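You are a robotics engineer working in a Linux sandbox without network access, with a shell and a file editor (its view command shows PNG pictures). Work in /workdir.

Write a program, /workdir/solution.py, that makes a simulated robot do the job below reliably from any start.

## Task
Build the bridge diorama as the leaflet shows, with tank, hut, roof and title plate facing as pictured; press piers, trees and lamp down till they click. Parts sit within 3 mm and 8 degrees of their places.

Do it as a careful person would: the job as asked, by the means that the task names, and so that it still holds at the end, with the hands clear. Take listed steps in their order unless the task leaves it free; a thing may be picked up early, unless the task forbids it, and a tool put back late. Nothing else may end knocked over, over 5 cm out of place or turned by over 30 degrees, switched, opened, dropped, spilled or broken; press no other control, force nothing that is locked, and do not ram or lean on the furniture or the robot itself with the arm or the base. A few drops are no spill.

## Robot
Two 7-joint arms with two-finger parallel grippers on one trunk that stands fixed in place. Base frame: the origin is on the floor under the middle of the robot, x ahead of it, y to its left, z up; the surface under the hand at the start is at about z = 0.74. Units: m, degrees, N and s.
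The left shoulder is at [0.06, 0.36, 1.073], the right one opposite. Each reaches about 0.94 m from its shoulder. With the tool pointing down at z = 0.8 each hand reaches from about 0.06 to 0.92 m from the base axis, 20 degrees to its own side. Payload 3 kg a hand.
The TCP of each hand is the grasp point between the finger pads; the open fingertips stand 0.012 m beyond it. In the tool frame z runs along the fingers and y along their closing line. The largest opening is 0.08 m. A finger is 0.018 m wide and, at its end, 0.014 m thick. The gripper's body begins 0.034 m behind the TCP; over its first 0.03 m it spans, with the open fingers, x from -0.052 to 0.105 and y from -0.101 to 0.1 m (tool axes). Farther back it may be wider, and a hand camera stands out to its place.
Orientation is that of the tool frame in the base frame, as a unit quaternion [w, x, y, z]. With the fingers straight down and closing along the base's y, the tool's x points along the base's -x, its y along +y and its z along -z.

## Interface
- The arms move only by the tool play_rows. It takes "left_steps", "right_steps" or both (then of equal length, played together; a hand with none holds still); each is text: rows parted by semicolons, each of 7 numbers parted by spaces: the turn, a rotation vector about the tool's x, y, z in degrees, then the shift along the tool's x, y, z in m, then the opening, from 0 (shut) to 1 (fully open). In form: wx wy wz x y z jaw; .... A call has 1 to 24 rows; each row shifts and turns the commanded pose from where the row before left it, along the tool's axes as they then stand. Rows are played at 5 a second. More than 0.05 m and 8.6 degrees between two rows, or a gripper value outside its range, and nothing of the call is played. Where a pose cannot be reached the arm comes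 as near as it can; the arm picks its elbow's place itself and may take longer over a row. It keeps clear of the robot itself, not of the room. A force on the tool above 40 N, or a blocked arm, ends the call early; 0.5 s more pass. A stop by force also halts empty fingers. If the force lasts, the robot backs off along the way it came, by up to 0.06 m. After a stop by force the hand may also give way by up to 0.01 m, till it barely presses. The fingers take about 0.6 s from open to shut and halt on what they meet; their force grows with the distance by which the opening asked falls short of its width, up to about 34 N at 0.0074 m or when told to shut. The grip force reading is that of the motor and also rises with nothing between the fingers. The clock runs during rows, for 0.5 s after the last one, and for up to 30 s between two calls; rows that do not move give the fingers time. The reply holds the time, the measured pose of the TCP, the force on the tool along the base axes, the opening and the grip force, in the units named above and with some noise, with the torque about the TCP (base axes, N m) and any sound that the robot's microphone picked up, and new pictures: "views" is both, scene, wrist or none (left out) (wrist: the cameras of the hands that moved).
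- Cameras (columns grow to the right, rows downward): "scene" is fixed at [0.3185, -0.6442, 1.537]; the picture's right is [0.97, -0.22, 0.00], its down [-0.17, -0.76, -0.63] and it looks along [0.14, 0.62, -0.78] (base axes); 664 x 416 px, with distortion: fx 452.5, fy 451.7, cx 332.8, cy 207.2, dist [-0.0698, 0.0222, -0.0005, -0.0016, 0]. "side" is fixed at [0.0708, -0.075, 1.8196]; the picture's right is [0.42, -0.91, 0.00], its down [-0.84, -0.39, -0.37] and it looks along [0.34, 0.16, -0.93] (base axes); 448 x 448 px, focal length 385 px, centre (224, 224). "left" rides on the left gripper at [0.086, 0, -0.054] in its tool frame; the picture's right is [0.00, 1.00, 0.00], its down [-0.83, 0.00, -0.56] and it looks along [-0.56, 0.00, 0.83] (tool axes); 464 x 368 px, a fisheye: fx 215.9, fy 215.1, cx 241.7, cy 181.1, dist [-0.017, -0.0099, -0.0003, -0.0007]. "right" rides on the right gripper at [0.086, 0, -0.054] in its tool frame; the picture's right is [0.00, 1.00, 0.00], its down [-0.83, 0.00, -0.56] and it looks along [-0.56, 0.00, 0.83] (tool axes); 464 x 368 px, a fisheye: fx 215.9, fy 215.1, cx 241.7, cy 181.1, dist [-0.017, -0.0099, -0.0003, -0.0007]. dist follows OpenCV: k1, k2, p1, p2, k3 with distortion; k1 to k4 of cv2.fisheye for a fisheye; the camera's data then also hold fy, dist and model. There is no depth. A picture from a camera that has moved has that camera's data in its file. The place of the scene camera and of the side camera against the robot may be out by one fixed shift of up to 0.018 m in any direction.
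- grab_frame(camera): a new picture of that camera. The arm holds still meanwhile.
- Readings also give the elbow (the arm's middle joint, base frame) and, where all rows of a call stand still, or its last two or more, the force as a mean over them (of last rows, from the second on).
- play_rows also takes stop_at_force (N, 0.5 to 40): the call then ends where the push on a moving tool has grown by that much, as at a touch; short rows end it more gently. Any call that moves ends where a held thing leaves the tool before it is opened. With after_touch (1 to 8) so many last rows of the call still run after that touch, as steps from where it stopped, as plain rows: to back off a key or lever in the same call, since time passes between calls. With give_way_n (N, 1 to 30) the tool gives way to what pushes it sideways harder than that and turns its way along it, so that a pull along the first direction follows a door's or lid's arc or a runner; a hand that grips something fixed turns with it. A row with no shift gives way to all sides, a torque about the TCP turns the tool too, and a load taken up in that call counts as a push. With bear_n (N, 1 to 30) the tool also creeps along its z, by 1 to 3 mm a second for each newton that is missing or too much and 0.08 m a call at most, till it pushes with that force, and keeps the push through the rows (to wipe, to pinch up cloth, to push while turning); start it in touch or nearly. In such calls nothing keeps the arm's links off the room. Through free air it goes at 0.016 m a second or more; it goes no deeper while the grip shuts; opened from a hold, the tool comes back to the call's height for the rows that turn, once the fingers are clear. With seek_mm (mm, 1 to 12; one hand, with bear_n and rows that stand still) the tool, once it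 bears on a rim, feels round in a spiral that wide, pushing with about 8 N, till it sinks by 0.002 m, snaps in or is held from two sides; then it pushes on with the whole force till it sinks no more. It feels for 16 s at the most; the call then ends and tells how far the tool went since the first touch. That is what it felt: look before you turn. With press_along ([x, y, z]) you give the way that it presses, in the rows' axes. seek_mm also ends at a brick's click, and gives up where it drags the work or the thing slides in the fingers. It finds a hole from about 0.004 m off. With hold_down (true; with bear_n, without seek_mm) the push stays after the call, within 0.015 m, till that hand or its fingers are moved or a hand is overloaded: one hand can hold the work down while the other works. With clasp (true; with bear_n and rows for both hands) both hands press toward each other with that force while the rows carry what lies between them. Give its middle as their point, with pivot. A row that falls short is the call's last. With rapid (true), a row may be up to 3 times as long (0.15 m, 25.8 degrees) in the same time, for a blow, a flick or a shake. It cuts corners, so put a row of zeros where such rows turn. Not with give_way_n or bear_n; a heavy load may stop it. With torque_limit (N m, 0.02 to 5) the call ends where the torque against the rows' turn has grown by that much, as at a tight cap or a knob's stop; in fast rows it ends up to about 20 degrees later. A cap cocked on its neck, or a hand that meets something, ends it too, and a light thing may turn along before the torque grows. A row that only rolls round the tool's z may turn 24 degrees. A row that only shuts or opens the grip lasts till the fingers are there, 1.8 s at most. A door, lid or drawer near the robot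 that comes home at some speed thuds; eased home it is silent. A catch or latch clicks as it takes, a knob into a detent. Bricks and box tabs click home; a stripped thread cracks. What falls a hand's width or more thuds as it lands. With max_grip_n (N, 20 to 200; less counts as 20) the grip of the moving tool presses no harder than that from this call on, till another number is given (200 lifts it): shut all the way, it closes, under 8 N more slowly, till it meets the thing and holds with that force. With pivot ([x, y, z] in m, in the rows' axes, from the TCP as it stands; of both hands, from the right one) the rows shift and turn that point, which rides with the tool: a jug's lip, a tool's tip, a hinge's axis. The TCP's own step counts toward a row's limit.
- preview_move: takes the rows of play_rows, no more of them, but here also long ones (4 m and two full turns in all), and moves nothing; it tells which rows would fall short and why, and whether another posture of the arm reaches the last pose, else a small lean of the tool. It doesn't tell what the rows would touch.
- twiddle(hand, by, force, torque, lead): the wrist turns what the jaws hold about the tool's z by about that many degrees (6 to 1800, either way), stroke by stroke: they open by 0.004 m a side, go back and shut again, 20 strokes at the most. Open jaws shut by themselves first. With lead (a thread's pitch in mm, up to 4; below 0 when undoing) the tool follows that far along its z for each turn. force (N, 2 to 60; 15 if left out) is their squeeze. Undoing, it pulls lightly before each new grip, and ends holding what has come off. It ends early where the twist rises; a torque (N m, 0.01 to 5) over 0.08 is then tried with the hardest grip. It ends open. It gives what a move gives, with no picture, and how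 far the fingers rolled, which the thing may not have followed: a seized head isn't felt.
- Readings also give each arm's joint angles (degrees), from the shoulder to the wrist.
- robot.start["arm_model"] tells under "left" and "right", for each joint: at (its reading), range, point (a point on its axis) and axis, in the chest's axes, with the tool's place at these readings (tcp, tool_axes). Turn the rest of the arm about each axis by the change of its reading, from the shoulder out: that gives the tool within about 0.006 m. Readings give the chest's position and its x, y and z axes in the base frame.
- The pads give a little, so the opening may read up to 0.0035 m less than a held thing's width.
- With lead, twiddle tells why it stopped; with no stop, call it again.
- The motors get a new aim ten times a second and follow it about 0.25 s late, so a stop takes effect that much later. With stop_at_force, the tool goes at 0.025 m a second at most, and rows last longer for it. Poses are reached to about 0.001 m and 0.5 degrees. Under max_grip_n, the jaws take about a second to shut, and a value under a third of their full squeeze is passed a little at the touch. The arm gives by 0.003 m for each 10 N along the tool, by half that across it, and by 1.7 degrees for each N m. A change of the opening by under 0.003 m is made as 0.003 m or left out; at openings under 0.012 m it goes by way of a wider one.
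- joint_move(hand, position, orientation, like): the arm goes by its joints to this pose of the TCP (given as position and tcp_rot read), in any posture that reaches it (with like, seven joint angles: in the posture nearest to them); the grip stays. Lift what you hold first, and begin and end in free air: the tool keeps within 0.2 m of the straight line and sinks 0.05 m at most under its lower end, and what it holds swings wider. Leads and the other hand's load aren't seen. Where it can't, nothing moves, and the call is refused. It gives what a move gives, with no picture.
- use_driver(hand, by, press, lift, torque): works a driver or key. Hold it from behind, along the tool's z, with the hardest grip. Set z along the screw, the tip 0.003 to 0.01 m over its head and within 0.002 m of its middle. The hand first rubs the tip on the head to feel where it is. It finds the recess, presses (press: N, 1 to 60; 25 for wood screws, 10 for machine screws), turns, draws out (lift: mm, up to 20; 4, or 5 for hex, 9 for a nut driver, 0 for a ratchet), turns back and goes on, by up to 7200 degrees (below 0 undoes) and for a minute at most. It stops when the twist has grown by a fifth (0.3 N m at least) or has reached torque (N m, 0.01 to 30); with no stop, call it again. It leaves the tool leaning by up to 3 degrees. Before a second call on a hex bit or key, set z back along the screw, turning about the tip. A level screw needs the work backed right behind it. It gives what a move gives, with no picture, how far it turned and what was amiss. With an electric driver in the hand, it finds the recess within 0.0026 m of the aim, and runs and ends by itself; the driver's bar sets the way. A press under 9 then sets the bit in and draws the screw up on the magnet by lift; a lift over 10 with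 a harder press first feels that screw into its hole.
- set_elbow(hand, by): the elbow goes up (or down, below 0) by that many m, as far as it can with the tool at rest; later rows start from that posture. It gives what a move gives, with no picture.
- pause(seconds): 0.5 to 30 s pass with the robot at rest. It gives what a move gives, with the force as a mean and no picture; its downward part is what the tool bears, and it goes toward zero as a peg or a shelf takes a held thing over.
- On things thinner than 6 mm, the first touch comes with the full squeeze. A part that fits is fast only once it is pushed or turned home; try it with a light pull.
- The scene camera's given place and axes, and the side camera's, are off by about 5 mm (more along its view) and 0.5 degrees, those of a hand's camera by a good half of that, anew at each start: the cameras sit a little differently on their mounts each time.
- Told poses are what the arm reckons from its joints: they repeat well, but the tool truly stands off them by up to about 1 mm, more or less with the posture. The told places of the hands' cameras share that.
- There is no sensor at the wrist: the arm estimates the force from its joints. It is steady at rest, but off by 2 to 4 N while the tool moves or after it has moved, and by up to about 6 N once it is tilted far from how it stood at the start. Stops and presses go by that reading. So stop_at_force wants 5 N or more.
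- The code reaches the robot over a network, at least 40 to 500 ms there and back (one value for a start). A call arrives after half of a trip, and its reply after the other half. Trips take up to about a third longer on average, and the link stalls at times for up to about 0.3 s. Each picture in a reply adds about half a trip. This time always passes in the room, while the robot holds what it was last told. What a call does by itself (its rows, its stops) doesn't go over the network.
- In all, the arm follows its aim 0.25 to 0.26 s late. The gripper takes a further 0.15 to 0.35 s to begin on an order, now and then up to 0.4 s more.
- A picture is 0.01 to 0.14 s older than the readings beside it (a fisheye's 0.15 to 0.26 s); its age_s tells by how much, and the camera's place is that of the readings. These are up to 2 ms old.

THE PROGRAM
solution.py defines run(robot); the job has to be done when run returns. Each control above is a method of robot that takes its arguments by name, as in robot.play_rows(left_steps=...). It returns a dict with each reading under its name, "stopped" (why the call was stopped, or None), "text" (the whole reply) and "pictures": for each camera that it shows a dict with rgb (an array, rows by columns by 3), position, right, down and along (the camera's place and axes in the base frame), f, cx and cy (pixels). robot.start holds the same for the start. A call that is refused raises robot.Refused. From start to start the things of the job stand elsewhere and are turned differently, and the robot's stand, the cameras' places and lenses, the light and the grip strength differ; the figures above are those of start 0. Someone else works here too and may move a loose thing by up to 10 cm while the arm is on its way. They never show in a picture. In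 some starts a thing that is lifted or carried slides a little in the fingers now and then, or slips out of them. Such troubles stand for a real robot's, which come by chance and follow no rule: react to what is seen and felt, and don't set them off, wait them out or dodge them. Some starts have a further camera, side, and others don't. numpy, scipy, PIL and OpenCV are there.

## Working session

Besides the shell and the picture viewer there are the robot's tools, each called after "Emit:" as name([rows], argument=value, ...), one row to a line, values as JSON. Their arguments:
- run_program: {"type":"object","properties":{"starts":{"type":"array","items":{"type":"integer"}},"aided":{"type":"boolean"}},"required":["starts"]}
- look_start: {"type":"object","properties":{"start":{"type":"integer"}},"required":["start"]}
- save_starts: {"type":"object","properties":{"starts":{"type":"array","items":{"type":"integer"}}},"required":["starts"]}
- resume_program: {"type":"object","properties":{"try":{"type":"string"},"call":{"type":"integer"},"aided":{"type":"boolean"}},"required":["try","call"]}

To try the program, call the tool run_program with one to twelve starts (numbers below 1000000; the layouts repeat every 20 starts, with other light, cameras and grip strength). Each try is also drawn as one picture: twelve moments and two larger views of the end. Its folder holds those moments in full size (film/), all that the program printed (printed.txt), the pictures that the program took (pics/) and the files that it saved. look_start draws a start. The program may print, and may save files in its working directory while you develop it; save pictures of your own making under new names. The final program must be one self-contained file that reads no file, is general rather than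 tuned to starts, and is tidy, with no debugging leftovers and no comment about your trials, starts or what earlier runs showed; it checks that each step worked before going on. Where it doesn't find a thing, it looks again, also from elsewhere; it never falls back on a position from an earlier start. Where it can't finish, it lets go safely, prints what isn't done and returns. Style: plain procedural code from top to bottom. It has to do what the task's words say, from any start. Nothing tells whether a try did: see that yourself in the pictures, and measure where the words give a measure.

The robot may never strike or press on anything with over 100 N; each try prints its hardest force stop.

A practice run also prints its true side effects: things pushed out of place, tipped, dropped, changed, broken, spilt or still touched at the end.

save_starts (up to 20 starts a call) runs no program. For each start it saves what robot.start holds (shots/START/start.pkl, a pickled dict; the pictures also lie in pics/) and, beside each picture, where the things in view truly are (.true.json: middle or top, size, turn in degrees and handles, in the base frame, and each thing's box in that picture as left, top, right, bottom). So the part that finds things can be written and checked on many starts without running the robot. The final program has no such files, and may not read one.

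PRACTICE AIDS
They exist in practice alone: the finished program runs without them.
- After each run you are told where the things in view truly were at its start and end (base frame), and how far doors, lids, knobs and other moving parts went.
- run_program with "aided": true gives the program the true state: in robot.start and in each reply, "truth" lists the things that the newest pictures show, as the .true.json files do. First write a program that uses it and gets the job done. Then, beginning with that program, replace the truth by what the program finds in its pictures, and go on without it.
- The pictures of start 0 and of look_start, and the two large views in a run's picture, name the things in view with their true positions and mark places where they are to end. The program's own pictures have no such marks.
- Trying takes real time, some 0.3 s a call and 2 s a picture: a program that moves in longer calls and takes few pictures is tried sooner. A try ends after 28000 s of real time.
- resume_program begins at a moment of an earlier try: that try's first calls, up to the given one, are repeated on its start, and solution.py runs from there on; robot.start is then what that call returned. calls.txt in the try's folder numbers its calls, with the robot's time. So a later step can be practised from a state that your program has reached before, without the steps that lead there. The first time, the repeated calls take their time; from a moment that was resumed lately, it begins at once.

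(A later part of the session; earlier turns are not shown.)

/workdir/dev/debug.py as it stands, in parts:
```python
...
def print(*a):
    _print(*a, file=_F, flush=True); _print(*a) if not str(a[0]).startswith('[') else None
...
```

```bash
cd /workdir; cat src/20_models* src/30_camera* src/32_fit*; cat dev/debug.py
```

```text
# ---------------------------------------------------------------- the kit

# Warmth, greenness and log brightness against the table; spread of hue and of brightness.
COLOURS = {
    "table": (0.0, 0.0, 0.0, 0.0, 0.25),
    "plinth": (0.115, -0.017, -1.4, 0.008, 0.3),
    "soil": (0.093, 0.017, -1.0, 0.006, 0.3),
    "water": (-0.185, 0.046, -0.6, 0.008, 0.35),
    "grass": (0.126, 0.152, -0.55, 0.012, 0.3),
    "road": (0.155, 0.022, -0.35, 0.002, 0.3),
    "stone": (0.042, 0.01, -0.45, 0.002, 0.45),
    "lug": (0.042, 0.01, -0.7, 0.002, 0.45),
    "peg": (0.045, 0.02, -0.2, 0.012, 0.4),
    "wood": (0.198, 0.004, -0.65, 0.003, 0.35),
    "steel": (0.3, -0.112, -1.0, 0.004, 0.35),
    "olive": (0.089, 0.076, -1.05, 0.015, 0.35),
    "barrel": (0.07, 0.062, -0.65, 0.008, 0.3),
    "brass": (0.335, 0.072, -0.65, 0.006, 0.4),
    "wall": (0.067, 0.017, -0.65, 0.003, 0.55),
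    "door": (-0.2, -0.021, -1.3, 0.006, 0.35),
    "glass": (-0.035, 0.003, -1.4, 0.008, 0.3),
    "tile": (0.33, -0.12, -0.8, 0.004, 0.35),
    "iron": (-0.005, 0.0, -1.35, 0.003, 0.22),
    "glow": (0.13, 0.035, -0.2, 0.006, 0.3),
    "bark": (0.128, -0.006, -1.35, 0.005, 0.35),
    "leaves": (0.077, 0.204, -1.0, 0.008, 0.35),
    "paper": (0.025, 0.01, -0.2, 0.005, 0.3),
    "ink": (0.06, 0.05, -1.1, 0.08, 0.2),
    "robot": (0.004, 0.006, -0.8, 0.003, 0.6),
}
MATERIALS = list(COLOURS)
PALETTE = np.array(list(COLOURS.values()), np.float32)
BOTH = (-1, 1)
PEGS = [(102, -46), (-108, -56), (-122, 58)]


def fence(material, x, y, half_x, half_y, wall, z0, z1):
    """Four walls round a rectangle."""
    return ([(material, box(x + s * half_x, x + s * (half_x + wall), y - half_y - wall, y + half_y + wall, z0, z1))
             for s in BOTH] +
            [(material, box(x - half_x - wall, x + half_x + wall, y + s * half_y, y + s * (half_y + wall), z0, z1))
             for s in BOTH])


def strut(x0, x1):
    return prism("y", -2, 2, [(x0 - 1.5, 5), (x0 + 1.5, 5), (x1 + 1.5, 31), (x1 - 1.5, 31)])


def printed(outline):
    """A picture on the leaflet's leaning face, given across it and up it."""
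    return "ink", [(u, v / 2 - 96.5 - proud, v * 0.866) for u, v in outline for proud in (-1, 0.3)]


SOLIDS = {
    "leaflet": [("paper", prism("x", -210, 210, [(-96.5, 0), (56.5, 265), (60, 265), (96.5, 0)])),
                printed([(38, 10), (165, 10), (165, 78), (38, 78)]),
                printed([(-160, 30), (-67, 11), (-45, 43), (-58, 55), (-139, 71)])],
    "base": [("plinth", box(-162, 162, -88, 88, 2.7, 12)), ("plinth", box(-145, 145, -70, 70, 0, 2.7)),
             ("water", box(-76.8, 76.8, -84, 84, 12, 12.7)), ("stone", box(105.7, 134.3, 42.7, 71.3, 42, 47))]
    + [("grass on soil", box(76.8 * s, 158 * s, 27.8 * t, 84 * t, 12, 42)) for s in BOTH for t in BOTH]
    + [("road on soil", box(76.8 * s, 158 * s, -27.8, 27.8, 12, 42)) for s in BOTH]
    + fence("stone", -40, 0, 10.7, 44.8, 2.7, 12, 18.8) + fence("stone", 40, 0, 10.7, 44.8, 2.7, 12, 18.8)
    + fence("plinth", 0, -72, 38.3, 7.3, 2.9, 12, 18.7)
    + [("peg", lathe([(3, 42), (3, 49), (2, 51)], x, y, 8)) for x, y in PEGS],
    "pier": [("stone", box(-10, 10, -44, 44, 0, 20))]
    + [("lug", box(-10, 10, a * s, b * s, 20, 26)) for s in BOTH for a, b in ((28.6, 31.6), (40.6, 44))],
    "deck": [("wood", box(-75, 75, -28, 28, 0, 8))] + [("wood", box(-75, 75, 25.3 * s, 28 * s, 8, 10.6)) for s in BOTH],
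    "truss": [("steel", box(-75, 75, -4, 4, 0, 7)), ("steel", box(-52, 52, -2.5, 2.5, 29.2, 33.7))]
    + [("steel", strut(a * s, b * s)) for s in BOTH for a, b in ((73.5, 49), (24.5, 49), (24.5, 0))],
    "tank": [("olive", [(x, y * s, z) for s in BOTH for x, y, z in (
                 (-55, 23.6, 0), (23.7, 23.6, 0), (-66.4, 25, 13.6), (-64.3, 25, 19), (29.6, 25, 15.6),
                 (16.6, 25, 19), (37, 17.5, 13.8))]),
             ("olive", [(x, y * s, z) for s in BOTH for x, y, z in (
                 (-38, 13.6, 18), (-23, 19.4, 18), (-5.5, 18, 18), (5, 5, 18),
                 (-34, 12.6, 32.2), (-21, 16.2, 32.2), (-3.4, 15.2, 32.2), (6, 5.4, 32.2))]),
             ("barrel", box(0, 67, -1.05, 1.05, 26.7, 28.8))],
    "plate": [("brass", prism("x", -38, 38, [(7, 0), (-7, 0), (-7, 6), (-2, 18.7), (7, 18.7)]))],
    "hut": fence("wall", 0, 0, 15, 15, 3, 0, 34)
    + [("door", box(-12, -1, -18.1, -17, 0, 26)), ("glass", box(4, 13, -18.1, -17, 14, 25))]
    + [("glass", box(17 * s, 18.1 * s, -7, 7, 14, 25)) for s in BOTH],
    "roof": [("tile", prism("x", -21, 21, [(-22.2, 7), (22.2, 7), (22.2, 10), (0, 23.2), (-22.2, 10)])),
             ("wall", box(-14.5, 14.5, -14.5, 14.5, 0, 7))],
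    "tree": [("bark", lathe([(12, 0), (12, 3)])), ("bark", lathe([(6.2, 3), (6.2, 10), (3.6, 14.5)], sides=8)),
             ("bark", lathe([(3.6, 14.5), (3.6, 21)], sides=8)),
             ("leaves", lathe([(8.3, 21), (13.2, 27), (14, 35), (14, 53), (11.9, 63), (8.7, 71), (2.4, 79)],
                              sides=12))],
    "lamp": [("iron", lathe([(10, 0), (10, 3)])), ("iron", lathe([(7, 3), (7, 15), (2.8, 19)], sides=12)),
             ("iron", lathe([(2.8, 19), (1.95, 52)], sides=8)), ("glow", lathe([(2.9, 52), (5.1, 62)], sides=12)),
             ("iron", lathe([(7.2, 62), (7.2, 62.6), (0.3, 67)], sides=12))],
    "finger": [("robot", box(-10.5, 10.5, -1, 16, -9, 13.5)), ("robot", box(-13, 13, 4, 28, -50, -6))],
}
SHAPES = {kind: make_shape(solids, {"leaflet": 10, "base": 5}.get(kind, 3)) for kind, solids in SOLIDS.items()}

# The materials that a thing is recognised by.
LOOKS = {"base": "grass road water soil", "leaflet": "ink", "deck": "wood", "tank": "olive barrel", "roof": "tile",
         "truss": "steel", "plate": "brass", "tree": "leaves bark", "pier": "stone lug",
         "hut": "wall door glass", "lamp": "iron glow"}
FIXTURES = ("base", "leaflet")
UPRIGHT = np.eye(4)
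# The ways that a thing usually rests on the table.
USUAL_RESTS = {"pier": [UPRIGHT, turn("y", 90)], "tree": [UPRIGHT, turn("y", 88)], "lamp": [UPRIGHT, turn("y", 92.7)]}
# Turns that leave a part the same, and those that leave it only nearly the same.
SYMMETRY = {"pier": 2, "deck": 2, "truss": 2, "roof": 2, "tree": 12, "lamp": 12}
LOOKALIKES = {"hut": [turn("z", 90), turn("z", 180), turn("z", 270)], "plate": [turn("z", 180)],
              "tank": [shift(-29) @ turn("z", 180)], "pier": [shift(z=20) @ turn("x", 180)]}
# Further turns about its middle that leave a part nearly the same, and may have happened if it fell.
TUMBLES = {"hut": [turn("x", 90), turn("x", 180), turn("x", 270), turn("y", 90), turn("y", 270)],
           "plate": [turn("x", angle) for angle in range(45, 360, 45)],
           "pier": [turn("y", 90)], "deck": [turn("x", 180)]}
# Plank joints and lettering: the edges (y, z) of the band that bears them and the strokes' places along x.
MARKS = {"deck": ((-18, 8), (18, 8), range(-63, 64, 6)),
         "plate": ((-5.6, 9.6), (-3.4, 15.1),
                   (-31.7, -29.2, -19, -18.5, -13.7, -11.5, -6.2, -1, 1.7, 8, 11.5, 16.7, 22.7, 25.7, 31.2))}

# The leaflet's steps: each part with its place on the base (mm), facing as its model does.
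STEPS = [("pier", -40, 0, 14), ("pier", 40, 0, 14), ("deck", 0, 0, 34), ("tank", 7, 0, 42),
         ("truss", 0, 36, 34), ("truss", 0, -36, 34), ("plate", 0, -72, 13.8), ("hut", 120, 57, 42),
         ("roof", 120, 57, 69), ("lamp", 102, -46, 42), ("tree", -108, -56, 42), ("tree", -122, 58, 42)]
CLICKING = ("pier", "tree", "lamp")
# Parts that bear the next one, which could not sit right without them.
BEARING = ("deck", "hut")
# Parts with which the diorama grows tall enough to stand in the hand's way.
TALL = ("tank", "hut")

# ---------------------------------------------------------------- pictures

def told_camera(picture):
    axes = np.array([picture["right"], picture["down"], picture["along"]]).T
    return frame(picture["position"], Rotation.from_matrix(axes).as_matrix())


def make_view(hand, picture):
    """A hand camera's picture with the tool pose that it was taken from."""
    tool = told_camera(picture) @ inv(arms[hand].told_mount)
    tool[:3, 3] = world.reading[hand + "_position"]
    angles = np.linspace(0, 1.5, 600)
    return Record(hand=hand, tool=tool, gap=world.reading[hand + "_finger_gap"] / MM,
                  rgb=cv2.GaussianBlur(picture["rgb"].astype(np.float32), (0, 0), 0.6), angles=angles,
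                  radii=angles * np.polyval([*picture["dist"][::-1], 1], angles ** 2),
                  focal=np.array([picture["f"], picture["fy"]]), centre=np.array([picture["cx"], picture["cy"]]))


def camera(view):
    return view.tool @ arms[view.hand].mount


def to_pixels(view, local):
    """Pixels of points given in the camera's axes."""
    across = np.hypot(local[..., 0], local[..., 1]) + 1e-12
    radius = np.interp(np.arctan2(across, local[..., 2]), view.angles, view.radii)
    return local[..., :2] * (radius / across)[..., None] * view.focal + view.centre


def project(view, points):
    return to_pixels(view, apply(inv(camera(view)), points))


def rays(view, pixels):
    flat = (pixels - view.centre) / view.focal
    radius = np.linalg.norm(flat, axis=-1, keepdims=True) + 1e-12
    angle = np.interp(radius, view.radii, view.angles)
    return np.concatenate([flat / radius * np.sin(angle), np.cos(angle)], -1) @ camera(view)[:3, :3].T


def on_level(view, directions, height=TABLE):
    """Where rays from the camera meet a level plane."""
    eye = camera(view)[:3, 3]
    return eye + unit(directions) * ((height - eye[2]) / np.minimum(unit(directions)[..., 2:], -0.05))


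def usable(view, pixels):
    """Whether pixels lie within the lens's circle and above the gripper's body."""
    u, v = pixels[..., 0], pixels[..., 1]
    return ((np.linalg.norm(pixels - view.centre, axis=-1) < 1.02 * view.focal[0]) & (v > 3)
            & (v < view.centre[1] + 0.56 * view.focal[1]) & (u > 3) & (u < view.rgb.shape[1] - 4))


def sample(image, pixels):
    return cv2.remap(image, pixels.astype(np.float32), None, cv2.INTER_LINEAR)


def tones(view, rgb):
    """Warmth, greenness and log brightness of colours, the table being plain white."""
    red, green, blue = np.moveaxis(rgb / arms[view.hand].white + 0.03, -1, 0)
    total = red + green + blue
    return (red - blue) / total, (2 * green - red - blue) / total / 1.7, np.log(total / 3)


def likeness(tone, material):
    """How much tones look like a material (an index, or one for each), from 0 to 1."""
    warmth, greenness, brightness, hue_spread, brightness_spread = np.moveaxis(PALETTE[material], -1, 0)
    strength = np.hypot(warmth, greenness) + 1e-6
    hue = np.arctan2(greenness, warmth)
    noise = 0.0035 * np.exp(-0.7 * tone[2]) + hue_spread
    along = (tone[0] * np.cos(hue) + tone[1] * np.sin(hue) - strength) / (noise + 0.14 * strength)
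    across = (tone[1] * np.cos(hue) - tone[0] * np.sin(hue)) / (noise + 0.03 * strength)
    misfit = along ** 2 + across ** 2 + ((tone[2] - brightness) / brightness_spread) ** 2
    return 1 / (1 + (misfit / 9) ** 3)


def fingers(view):
    return [Record(kind="finger", pose=view.tool @ turn("z", angle) @ shift(y=view.gap / 2)) for angle in (0, 180)]


def trace(view, pixels, things):
    """Range, material, surface normal and index of the thing (or -1) that each pixel should show."""
    eye, directions = camera(view)[:3, 3], rays(view, pixels)
    reach = np.linalg.norm(on_level(view, directions, TABLE - 2 * MM) - eye, axis=1)
    material, index = np.zeros(len(pixels), int), np.full(len(pixels), -1)
    normal = np.tile([0.0, 0.0, 1.0], (len(pixels), 1))
    for i, thing in enumerate(things):
        shape = SHAPES[thing.kind]
        off_line = np.linalg.norm(np.cross(directions, apply(thing.pose, shape.middle) - eye), axis=1)
        near = np.flatnonzero(off_line < shape.radius)
        if len(near):
            distance, face = cast(shape, apply(inv(thing.pose), eye), directions[near] @ thing.pose[:3, :3])
            first = (distance < reach[near]) & (face >= 0)
            near, face = near[first], face[first]
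            reach[near], index[near] = distance[first], i
            material[near] = shape.materials[face]
            normal[near] = shape.normals[face] @ thing.pose[:3, :3].T
    return reach, material, normal, index

# ---------------------------------------------------------------- fitting models to edges

# How far a fit may be expected to shift (m) and turn (rad) a thing, along and about three axes.
ON_TABLE = np.array([0.02, 0.02, 1e-6, 1e-6, 1e-6, 0.3])
IN_FINGERS = np.array([0.0003, 0.0015, 0.002, 0.005, 0.005, 0.01])
IN_SEAT = np.array([0.0003, 0.0003, 0.0003, 1e-6, 1e-6, 0.005])
ANY_WAY = np.array([0.003, 0.003, 0.003, 0.06, 0.06, 0.06])
FALLEN = np.array([0.005, 0.005, 0.005, 0.2, 0.2, 0.2])


def scene_for(view, thing):
    """The thing, then the fingers and all else that may hide it or lie behind it."""
    return [thing] + fingers(view) + others(thing)


def edge_points(view, thing):
    """Points on the thing's visible edges, their pixels and normals, and the materials on both sides."""
    shape, eye = SHAPES[thing.kind], camera(view)[:3, 3]
    facing = shape.normals @ apply(inv(thing.pose), eye) + shape.offsets > 0
    start, end, left, right = shape.edges.T
    sharp = (shape.normals[left] * shape.normals[right]).sum(1) < 0.65
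    shown = (facing[left] != facing[right]) | (facing[left] & sharp)
    start, end = apply(thing.pose, shape.vertices[start[shown]]), apply(thing.pose, shape.vertices[end[shown]])
    spacing = 2 + 25 * shape.radius
    counts = np.round(np.linalg.norm(project(view, start) - project(view, end), axis=1) / spacing).astype(int)
    edge = np.repeat(np.arange(len(counts)), counts)
    share = (np.arange(len(edge)) - (np.cumsum(counts) - counts)[edge] + 0.5) / counts[edge]
    points = start[edge] + (end - start)[edge] * share[:, None]
    pixels = project(view, points)
    normals = unit(project(view, points + (end - start)[edge] * 1e-3) - pixels)[:, ::-1] * (-1, 1)
    probes = pixels + normals * np.array([0, -0.3, 0.3])[:, None, None]
    reach, material, surface, _ = (np.array(np.split(found, 3)) for found in
                                   trace(view, probes.reshape(-1, 2), scene_for(view, thing)))
    real = ((material[1] != material[2]) | ((surface[1] * surface[2]).sum(1) < 0.65)
            | (np.abs(reach[1] - reach[2]) > 4 * MM))
    keep = real & usable(view, pixels) & (reach[0] > np.linalg.norm(points - eye, axis=1) - 0.3 * MM)
    return points[keep], pixels[keep], normals[keep], material[1:, keep]


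def edge_misfit(view, thing, reach):
    """Edge points, how their pixels follow them, how far off the pictured edges lie and how surely."""
    points, pixels, normals, sides = edge_points(view, thing)
    if not len(points):
        return points, points, np.zeros(0), np.zeros(0)
    steps = np.arange(-2 * reach - 4, 2 * reach + 5) / 2
    lines = pixels[:, None] + normals[:, None] * steps[:, None]
    rgb = 1 + sum(sample(view.rgb, lines + side * normals[:, None, ::-1] * (-1, 1)) for side in (-1, 0, 1)) / 3
    light = (rgb / arms[view.hand].white) ** 1.8
    change = ndimage.gaussian_filter1d(light / light.mean((1, 2), keepdims=True), 1.2, axis=1, order=1)
    contrast = np.sqrt(change.mean(2) ** 2 + 9 * change.var(2))
    tone = tones(view, rgb)
    before, after = likeness(tone, sides[0][:, None]), likeness(tone, sides[1][:, None])
    fitting = (0.2 + before[:, :-8]) * (0.2 + after[:, 8:]) / 1.44
    reverse = (0.2 + after[:, :-8]) * (0.2 + before[:, 8:]) / 1.44
    fitting = fitting * np.minimum(1, 0.2 + fitting / reverse)
    low, middle, high = contrast[:, 3:-5], contrast[:, 4:-4], contrast[:, 5:-3]
    sure = ((middle >= low) & (middle > high)) * np.sqrt(fitting) * middle ** 2 / (middle ** 2 + 0.033 ** 2)
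    best = np.arange(len(points)), (sure * np.exp(-(steps[4:-4] / reach) ** 2)).argmax(1)
    offsets = steps[4:-4][best[1]] + ((high - low) / np.maximum(2 * middle - low - high, 1e-9))[best].clip(-1, 1) / 4
    slopes = np.stack([((project(view, points + axis) - pixels) * normals).sum(1) for axis in np.eye(3) * 1e-5], 1)
    return points, slopes / 1e-5, offsets, sure[best] / (1 + (offsets / (0.35 * reach)) ** 2)


def lever(pivot, points, slopes):
    """How edge pixels follow the shifts and turns of a frame that carries the points."""
    return np.c_[slopes @ pivot[:3, :3], np.cross(points - pivot[:3, 3], slopes) @ pivot[:3, :3]]


def refine(thing, views, freedom=ON_TABLE, axes=np.eye(3), reaches=(10, 8, 6, 4, 3, 2, 2)):
    """Moves a thing's pose onto its pictured edges; returns the share of edges that are then met."""
    moved, met = np.zeros(6), []
    for reach in reaches:
        pivot = frame(apply(thing.pose, SHAPES[thing.kind].middle), axes)
        stiffness, pull, met = np.diag(freedom ** -2.0), -moved / freedom ** 2, []
        for view in views:
            points, slopes, offsets, weights = edge_misfit(view, thing, reach)
            J = lever(pivot, points, slopes)
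            stiffness, pull = stiffness + (J.T * weights) @ J, pull + (J.T * weights) @ offsets
            met += list(weights)
        step = np.linalg.solve(stiffness, pull)
        thing.pose, moved = pivot @ twist(step) @ inv(pivot) @ thing.pose, moved + step
    return sum(met) / max(len(met), 20)


def calibrate(base, views):
    """Fits the base's pose together with the places of the cameras on the hands."""
    freedom = np.r_[ON_TABLE, np.tile(np.repeat([0.004, 0.006], 3), 2)]
    moved = np.zeros(18)
    for reach in (10, 10, 8, 6, 4, 3, 2, 2, 2):
        stiffness, pull = np.diag(freedom ** -2.0), -moved / freedom ** 2
        for view in views:
            points, slopes, offsets, weights = edge_misfit(view, base, reach)
            by_camera = -lever(camera(view), points, slopes)
            J = np.hstack([lever(base.pose, points, slopes)] + [by_camera * (view.hand == hand) for hand in HANDS])
            stiffness, pull = stiffness + (J.T * weights) @ J, pull + (J.T * weights) @ offsets
        step = np.linalg.solve(stiffness, pull)
        base.pose, moved = base.pose @ twist(step[:6]), moved + step
        for hand, change in zip(HANDS, step[6:].reshape(2, 6)):
            arms[hand].mount = arms[hand].mount @ twist(change)

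# ================================================================ DEBUG (development only)
import pickle as _pk, time as _tm, traceback as _tb, copy as _cp
np.set_printoptions(precision=1, suppress=True, linewidth=200)
_D = Record(n=0, truth=[], now=[], log=[], depth=0, calls=0)
def _kind(x):
    n = x['name'].split()[-1]; n = {'model': 'tank'}.get(n, n)
    if x['name'] == 'diorama leaflet': return 'leaflet'
    return n if n in SHAPES and n != 'leaflet' else None
def _err(t):
    c = [x for x in _D.truth if _kind(x) == t.kind]
    if not c: return '(no truth)'
    m = middle_of(t); x = min(c, key=lambda x: np.linalg.norm(np.array(x['centre']) - m))
    tilt = math.degrees(math.acos(np.clip(t.pose[2, 2], -1, 1)))
    yaw = math.degrees(math.atan2(t.pose[1, 0], t.pose[0, 0])); n = 360 / SYMMETRY.get(t.kind, 1)
    dy = f"yaw {(yaw - x['yaw'] + n / 2) % n - n / 2:.1f}" if tilt < 45 and n > 40 else ''
    return f"est-true {(m - x['centre']) / MM} {dy} tilt {tilt:.1f}/{x['tilt']}"
def _seat(t):
    c = [x for x in _D.truth if _kind(x) == t.kind]; b = [x for x in _D.truth if _kind(x) == 'base']
    if not c or not b: return ''
    x = min(c, key=lambda x: np.linalg.norm(np.array(x['centre']) - middle_of(t))); b = b[0]
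    p = apply(inv(on_table(*b['centre'][:2], b['yaw'])), x['centre']) / MM
    return f"TRUE on base {p[:2]} foot {(x['foot_top_z'][0] - TABLE) / MM:.1f} mid {p[2]:.1f} yaw {(x['yaw'] - b['yaw'] + 180) % 360 - 180:.1f} tilt {x['tilt']}"
_F = open('log.txt', 'w')
_print = print
def print(*a):
    _print(*a, file=_F, flush=True); _print(*a) if not str(a[0]).startswith('[') else None
def _say(*a): print(f"[{_D.calls} {world.reading['time']:.0f}s p{_D.n}]", *a)
class _Spy:
    def __init__(s, r): s.r = r; s.start = r.start; s.Refused = r.Refused
    def __getattr__(s, name):
        def call(**k):
            _D.calls += 1
            try: r = getattr(s.r, name)(**k)
            except s.Refused as e: _say('  REFUSED', name, e); raise
            t = r.get('truth', []); _D.now = t['things'] if isinstance(t, dict) else t
            if name == 'grab_frame':
                t = r.get('truth', []); _D.truth = t['things'] if isinstance(t, dict) else t; _D.n += 1
                p = dict(r['pictures'][k['camera']]); p['rgb'] = cv2.imencode('.png', p['rgb'])[1]
                _D.log.append(dict(hand=k['camera'], pic=p, truth=_D.truth, call=_D.calls, stack=[f.name for f in _tb.extract_stack()][-7:-2],
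                                   reading={a: b for a, b in world.reading.items() if a not in ('pictures', 'text', 'truth', 'arm_model')},
                                   things=[_cp.deepcopy(vars(t)) for t in world.things]))
            if (r.get('stopped') and 'as much as was asked' not in r['stopped']) or r.get('heard', 'snap') != 'snap': _say('  ', name, 'stopped:', r.get('stopped'), 'heard:', r.get('heard'))
            if getattr(world, 'leaflet', None) and name != 'grab_frame':
                for h in HANDS:
                    if not arms[h].parked:
                        c, rad = arm_balls(h, np.radians(r[h + '_joint angles'])[None]); d = outside(SHAPES['leaflet'], apply(inv(world.leaflet.pose), c[0, :12])).min(1) - rad[:12]
                        if d.min() < 0.004: _say('  CLOSE to leaflet', name, h, d.argmin(), round(d.min() / MM, 1))
            if 'seek_mm' in k: _say('  SEEK', r['text'].split('chest axes')[-1][-260:].replace('\n', ' '))
            return r
        return call
def _wrap(name, after):
    f = globals()[name]
    def g(*a, **k):
        t = _tm.process_time(); r = f(*a, **k); after(r, _tm.process_time() - t, *a, **k); return r
    globals()[name] = g
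def _vis(v): return f"{v.hand[0]} {v.cost:.1f}" + (f" w{v.grasp.width} tilt{math.degrees(math.acos(min(1, -(v.pose @ v.grasp.pose)[2, 2]))):.0f} at {v.pose[:2, 3] / MM}" if hasattr(v, 'pose') else ' held')
def _sv(r, t):
    _say(f'survey cpu {t:.0f}', [x.kind for x in world.things], {h: ((inv(arms[h].told_mount) @ arms[h].mount)[:3, 3] / MM) for h in HANDS})
_wrap('survey', _sv)
_wrap('plan_move', lambda r, t, p, g: _say(f'PLAN {p.kind} cpu {t:.1f}:', r[0], *([_vis(r[1]), f'gcost {r[1].grasp.cost:.1f}', '>', _vis(r[2]) if r[0] != 'pass' else ''] if r[0] else [])))
_wrap('spot_again', lambda r, t, p, v: _say(f'  spot {p.kind} {r} cpu {t:.1f}', _err(p)))
_wrap('settle_facing', lambda r, t, p, v: _say(f'  facing {r}', _err(p)) if p.kind in LOOKALIKES else None)
_wrap('pick', lambda r, t, p, v: _say(f'  pick {r} gap {gap(v.hand):.1f}'))
_wrap('look_at_load', lambda v, t, p: _say(f'  load gap {v.gap:.1f} slid {(p.pose[:3, 3] - (v.tool @ inv(p.grasp.pose))[:3, 3]) / MM}', _err(p)))
_wrap('follow_base', lambda r, t, v: _say('    base', _err(world.base)))
def _tap(r, t, p, s):
    c = [x for x in _D.now if _kind(x) == p.kind]; b = [x for x in _D.now if _kind(x) == 'base']; o = ''
    if c and b:
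        x = min(c, key=lambda x: np.linalg.norm(np.array(x['centre']) - apply(world.base.pose @ s, SHAPES[p.kind].middle))); b = b[0]
        B = on_table(*b['centre'][:2], b['yaw']); e = (apply(inv(B), x['centre']) - apply(s, SHAPES[p.kind].middle)) / MM
        ty = unit(tool_pose(p.hand)[:3, 1] * (1, 1, 0)); w = B[:3, :3] @ e
        o = f"TRUE off base-axes {e} tap-axes [{w @ np.cross(ty, (0, 0, 1)):.1f} {w @ ty:.1f}] yaw {(x['yaw'] - b['yaw'] + 45) % 90 - 45:.1f} tilt {x['tilt']}"
    _say(f'    TAP {p.kind} height {r:.1f} F', np.array(world.reading[p.hand + '_contact_force']), o)
_wrap('height_over', _tap)
_wrap('press', lambda r, t, h, u: _say(f'    press {r} F {push(h) - u:.1f} (unloaded {u})'))
_wrap('sits_right', lambda r, t, p, v: _say(f'  SITS {p.kind} {r}', _err(p), _seat(p)))
_wrap('is_seated', lambda r, t, p, h, doubtful: _say(f'  SEATED {p.kind} {r}', _seat(p)))
_wrap('examine', lambda r, t, p, at: _say(f'  examined {p.kind} {r} cpu {t:.0f} at {at[:2] / MM}', _err(p)))
_wrap('hand_over', lambda r, t, p, v: _say(f'  handed over, gap {gap(p.hand):.1f}'))
_wrap('set_jaws', lambda r, t, h, mm: _say(f'    shut {h} gap {gap(h):.1f}') if mm == 0 else None)
_run = run
def run(robot):
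    try: _run(_Spy(robot))
    except Exception: print(_tb.format_exc())
    _say('END cpu', round(_tm.process_time()))
    _pk.dump(dict(log=_D.log, start={k: v for k, v in robot.start.items() if k != 'pictures'}, pics=robot.start['pictures'],
                  arms={h: dict(mount=arms[h].mount, white=getattr(arms[h], 'white', None)) for h in HANDS},
                  world={k: getattr(world, k, None) for k in ('front', 'back', 'left', 'right', 'clutter')}, final=[vars(t) for t in world.things]), open('dbg.pkl', 'wb'))
_wrap('calibrate_on_base', lambda r, t, v: _say(f'  calibrated {r}', _err(world.base)))
_wrap('look_for', lambda r, t, k, v: _say(f'  look_for {k}', _err(r) if r else None))
_recover = recover
def recover(t):
    if not isinstance(t, Trouble): print('EXC ' + _tb.format_exc())
    _recover(t)
_wrap('gets_boxed_in', lambda r, t, p: _say(f'  BOXED {p.kind}') if r else None)
```

```bash
cd /workdir; ls runs | tail -30; ls runs/035_start113; cat runs/035_start113/printed.txt; sed -n 1,12p runs/035_start113/calls.txt | cut -c1-250; wc -l runs/035_start113/calls.txt
```

```text
033_start87
033_start88
033_start89
033_start90
033_start91
033_start92
033_start93
033_start94
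033_start95
034_start100
034_start101
034_start102
034_start103
034_start104
034_start105
034_start106
034_start107
034_start108
034_start109
035_start110
035_start111
035_start112
035_start113
035_start114
035_start115
035_start116
035_start117
035_start118
035_start119
036_start116
calls.txt
film
film.png
pics
printed.txt
solution.py
Setback: the tank has slipped out of the fingers.
Setback: the tree has slipped out of the fingers.
Setback: a tree is not to be seen.
Setback: a tree is not to be seen.
Setback: a tree is not to be seen.
Setback: the right arm was stopped on its way.
Setback: the right arm was stopped on its way.
Setback: the right arm was stopped on its way.
Setback: the right arm was stopped on its way.
Setback: the right arm was stopped on its way.
Setback: the right arm was stopped on its way.
Not done: tree
1 1.5 s play_rows
2 2.7 s play_rows
3 4.8 s joint_move
4 6.3 s joint_move
5 7.1 s play_rows
6 7.2 s grab_frame
7 9.4 s joint_move
8 10.2 s play_rows
9 10.3 s grab_frame
10 11.9 s joint_move
11 12.7 s play_rows
12 12.8 s grab_frame
954 runs/035_start113/calls.txt
```

```bash
cd /workdir; python3 - <<'E'
L=[l.split() for l in open('runs/035_start113/calls.txt')]
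s=''
prev=0
out=[]
for l in L:
    n,t,name=int(l[0]),float(l[1]),l[3]
    out.append(f"{n}:{name[0]}{'' if t-prev<4 else '(%.0f)'%(t-prev)}" + (f"@{t:.0f}" if n%10==0 else '')); prev=t
print(' '.join(out[480:]))
E
ls runs/035_start113/pics | tail -150 | tr '\n' ' '; ls runs/035_start113/film
```

```text
481:p 482:p 483:j 484:j 485:p 486:p 487:p 488:j 489:p 490:g@780 491:j 492:p 493:g 494:j 495:p 496:g 497:j 498:j 499:j 500:p@794 501:g 502:j 503:p 504:g 505:j 506:p 507:g 508:j 509:p 510:g@805 511:j 512:p 513:g 514:j(6) 515:j 516:p 517:g 518:j 519:p 520:g@821 521:j 522:p 523:g 524:j 525:p 526:g 527:j 528:j 529:j 530:p@835 531:g 532:j 533:p 534:g 535:j 536:p 537:g 538:j 539:p 540:g@844 541:j 542:p 543:g 544:j 545:p 546:g 547:j 548:p 549:g 550:j@856 551:p 552:g 553:j(6) 554:j 555:p 556:g 557:j 558:p 559:g 560:j@872 561:p 562:g 563:j(6) 564:j 565:j 566:p 567:g 568:j 569:p 570:g@886 571:j 572:j 573:p 574:g 575:j 576:j 577:p 578:g 579:j(6) 580:p@904 581:g 582:j 583:j 584:p 585:g 586:j(5) 587:j 588:p 589:g 590:j@919 591:p 592:g 593:j 594:j 595:p 596:g 597:j 598:p 599:g 600:j(5)@933 601:p 602:g 603:j 604:j 605:p 606:g 607:j 608:p 609:g 610:j@945 611:j 612:p 613:g 614:j(5) 615:j 616:p 617:g 618:j 619:p 620:g@960 621:j 622:p 623:g 624:j 625:p 626:g 627:j 628:j 629:j 630:p@974 631:g 632:j 633:p 634:g 635:j 636:p 637:g 638:j 639:p 640:g@983 641:j 642:p 643:g 644:j 645:p 646:g 647:j 648:p 649:g 650:j@995 651:p 652:g 653:j(4) 654:p 655:g 656:j 657:p 658:g 659:j 660:j@1009 661:p 662:g 663:j 664:p 665:g 666:j(7) 667:j 668:p 669:g 670:j@1026 671:p 672:g 673:j 674:j 675:p 676:g 677:j(5) 678:j 679:j 680:j@1044 681:p 682:g 683:j 684:p 685:g 686:j 687:j 688:p 689:g 690:j@1058 691:p 692:g 693:j(7) 694:p 695:g 696:j 697:p 698:g 699:j 700:p@1074 701:g 702:j 703:p 704:g 705:j 706:p 707:g 708:j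 709:p 710:g@1085 711:j 712:p 713:g 714:j 715:j 716:j 717:p 718:g 719:j(6) 720:j@1105 721:j 722:p 723:g 724:j 725:p 726:g 727:j 728:p 729:g 730:j@1119 731:p 732:g 733:j 734:j 735:p 736:g 737:j 738:p 739:g 740:j@1130 741:p 742:g 743:j 744:p 745:g 746:j 747:j 748:p 749:g 750:j@1143 751:p 752:g 753:j 754:j 755:p 756:g 757:j(5) 758:j 759:p 760:g@1156 761:j 762:j 763:p 764:g 765:j(6) 766:j 767:j 768:p 769:p 770:g@1175 771:j 772:p 773:g 774:j 775:j 776:j 777:j 778:p 779:g 780:j(5)@1193 781:p 782:g 783:j 784:j 785:p 786:g 787:j(5) 788:p 789:g 790:j@1211 791:p 792:g 793:j 794:j 795:p 796:g 797:j 798:p 799:g 800:j(4)@1225 801:p 802:g 803:j 804:p 805:g 806:j 807:p 808:g 809:j 810:j@1237 811:p 812:g 813:j(5) 814:j 815:j 816:p 817:g 818:j 819:p 820:g@1252 821:j 822:p 823:g 824:j 825:p 826:g 827:j 828:j 829:j 830:p@1266 831:g 832:j 833:p 834:g 835:j 836:p 837:g 838:j 839:p 840:g@1276 841:j 842:j 843:p 844:g 845:j 846:p 847:g 848:j 849:j 850:p@1289 851:g 852:j(6) 853:j 854:p 855:g 856:j 857:j 858:p 859:g 860:j(6)@1309 861:j 862:p 863:g 864:j 865:j 866:j 867:j 868:p 869:g 870:j(5)@1330 871:j 872:j 873:j 874:j 875:j 876:j 877:p 878:g 879:j 880:p@1344 881:g 882:j 883:j 884:p 885:g 886:j 887:p 888:g 889:j 890:j@1359 891:p 892:g 893:j 894:p 895:g 896:j 897:p 898:g 899:j 900:p@1370 901:g 902:j(6) 903:j 904:p 905:g 906:j 907:p 908:g 909:j 910:p@1386 911:g 912:j 913:p 914:g 915:j 916:j 917:j 918:p 919:g 920:j@1399 921:p 922:g 923:j 924:p 925:g 926:j 927:p 928:g 929:j 930:j@1413 931:p 932:g 933:j 934:p 935:g 936:j 937:p 938:g 939:j(5) 940:j@1428 941:p 942:g 943:j 944:p 945:g 946:j(5) 947:j 948:p 949:g 950:j@1442 951:p 952:g 953:j 954:j
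719_right.json 719_right.png 723_left.json 723_left.png 726_left.json 726_left.png 730_left.json 730_left.png 736_left.json 736_left.png 739_left.json 739_left.png 743_right.json 743_right.png 746_right.json 746_right.png 750_right.json 750_right.png 753_right.json 753_right.png 756_right.json 756_right.png 759_right.json 759_right.png 762_right.json 762_right.png 765_right.json 765_right.png 768_right.json 768_right.png 773_right.json 773_right.png 778_left.json 778_left.png 781_left.json 781_left.png 784_left.json 784_left.png 787_left.json 787_left.png 792_right.json 792_right.png 795_right.json 795_right.png 798_right.json 798_right.png 801_right.json 801_right.png 805_left.json 805_left.png 808_left.json 808_left.png 812_left.json 812_left.png 816_left.json 816_left.png 820_left.json 820_left.png 829_left.json 829_left.png 832_left.json 832_left.png 839_right.json 839_right.png 842_right.json 842_right.png 846_left.json 846_left.png 849_left.json 849_left.png 852_left.json 852_left.png 856_left.json 856_left.png 859_left.json 859_left.png 862_left.json 862_left.png 865_left.json 865_left.png 868_left.json 868_left.png 872_left.json 872_left.png 878_left.json 878_left.png 881_left.json 881_left.png 884_left.json 884_left.png 887_left.json 887_left.png 892_right.json 892_right.png 895_right.json 895_right.png 898_right.json 898_right.png 901_right.json 901_right.png 905_left.json 905_left.png 908_left.json 908_left.png 912_left.json 912_left.png 916_left.json 916_left.png 920_left.json 920_left.png 924_left.json 924_left.png 931_right.json 931_right.png 940_right.json 940_right.png 943_right.json 943_right.png 947_right.json 947_right.png 950_right.json 950_right.png 954_right.json 954_right.png 957_right.json 957_right.png 960_right.json 960_right.png 963_right.json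 963_right.png 967_left.json 967_left.png 970_left.json 970_left.png 973_left.json 973_left.png 977_left.json 977_left.png 982_right.json 982_right.png 985_right.json 985_right.png 988_right.json 988_right.png 991_right.json 991_right.png 995_left.json 995_left.png 998_left.json 998_left.png 00_0s.png
01_44s.png
02_88s.png
03_161s.png
04_226s.png
05_352s.png
06_486s.png
07_737s.png
08_863s.png
09_1013s.png
10_1249s.png
11_1447s.png
```

View /workdir/runs/035_start113/film.png

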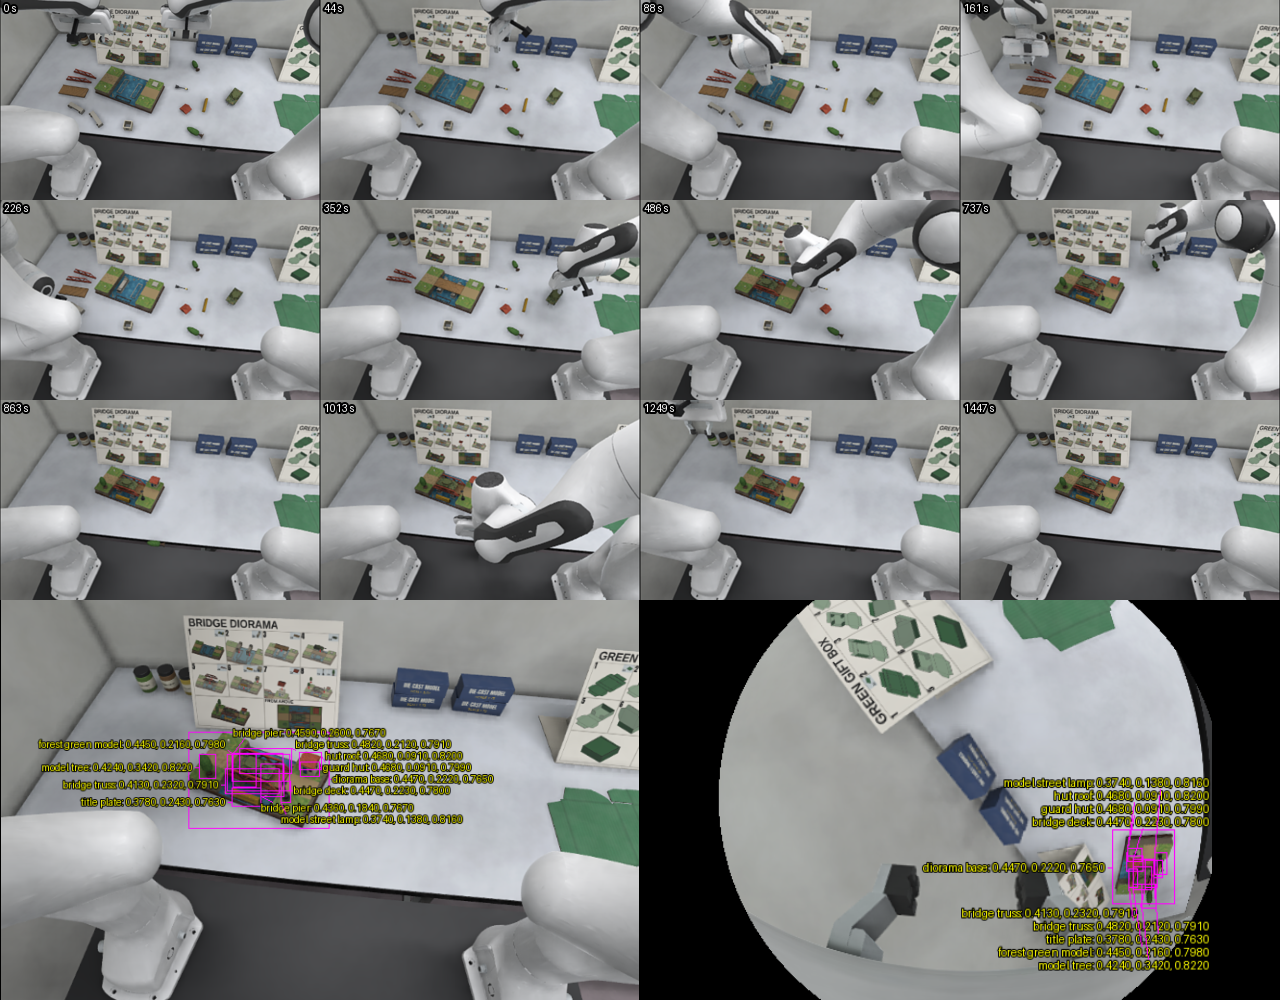

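```bash
cd /workdir; cat runs/035_start113/pics/998_left.json | head -50; cat tmp/seq.py; cat solution.py
```

```text
{"position": [0.5848, 0.5906, 0.9935], "right": [0.0018, 1.0, 0.0028], "down": [0.6383, -0.0033, 0.7697], "along": [0.7697, 0.0004, -0.6383], "f": 215.9, "cx": 241.7, "cy": 181.1, "fy": 215.1, "dist": [-0.017, -0.0099, -0.0003, -0.0007], "model": "fisheye", "age_s": 0.192}import sys,glob,json,cv2,numpy as np,re
run,t0,t1=sys.argv[1],float(sys.argv[2]),float(sys.argv[3]); cols=int(sys.argv[4]) if len(sys.argv)>4 else 4
grabs=[(int(l.split()[0]),float(l.split()[1])) for l in open(f'runs/{run}/calls.txt') if 'grab_frame' in l]
fs=sorted([f for f in glob.glob(f'runs/{run}/pics/*.png') if not f.split('/')[-1].startswith('000')],key=lambda f:int(f.split('/')[-1].split('_')[0]))
assert len(fs)==len(grabs),(len(fs),len(grabs)); T=[]
for f,(c,t) in zip(fs,grabs):
    if t0<=t<=t1:
        p=json.load(open(f[:-4]+'.json')); print(c,t,f.split('/')[-1],np.round(p['position'],3),np.round(p['along'],2))
        im=cv2.imread(f)[:310,20:]; im=(255*(im/255)**.75).astype(np.uint8); cv2.putText(im,f"{c} {t:.0f}s {f.split('_')[-1][0]}",(4,18),0,.6,(0,255,255),2); T.append(im)
T+=[T[0]*0]*(-len(T)%cols); cv2.imwrite('tmp/seq.png',np.vstack([np.hstack(T[i:i+cols]) for i in range(0,len(T),cols)]))
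def run(robot):
    s = robot.start
    print(s["text"][:1200])
    for c in ("scene", "right"):
        robot.grab_frame(camera=c)
```

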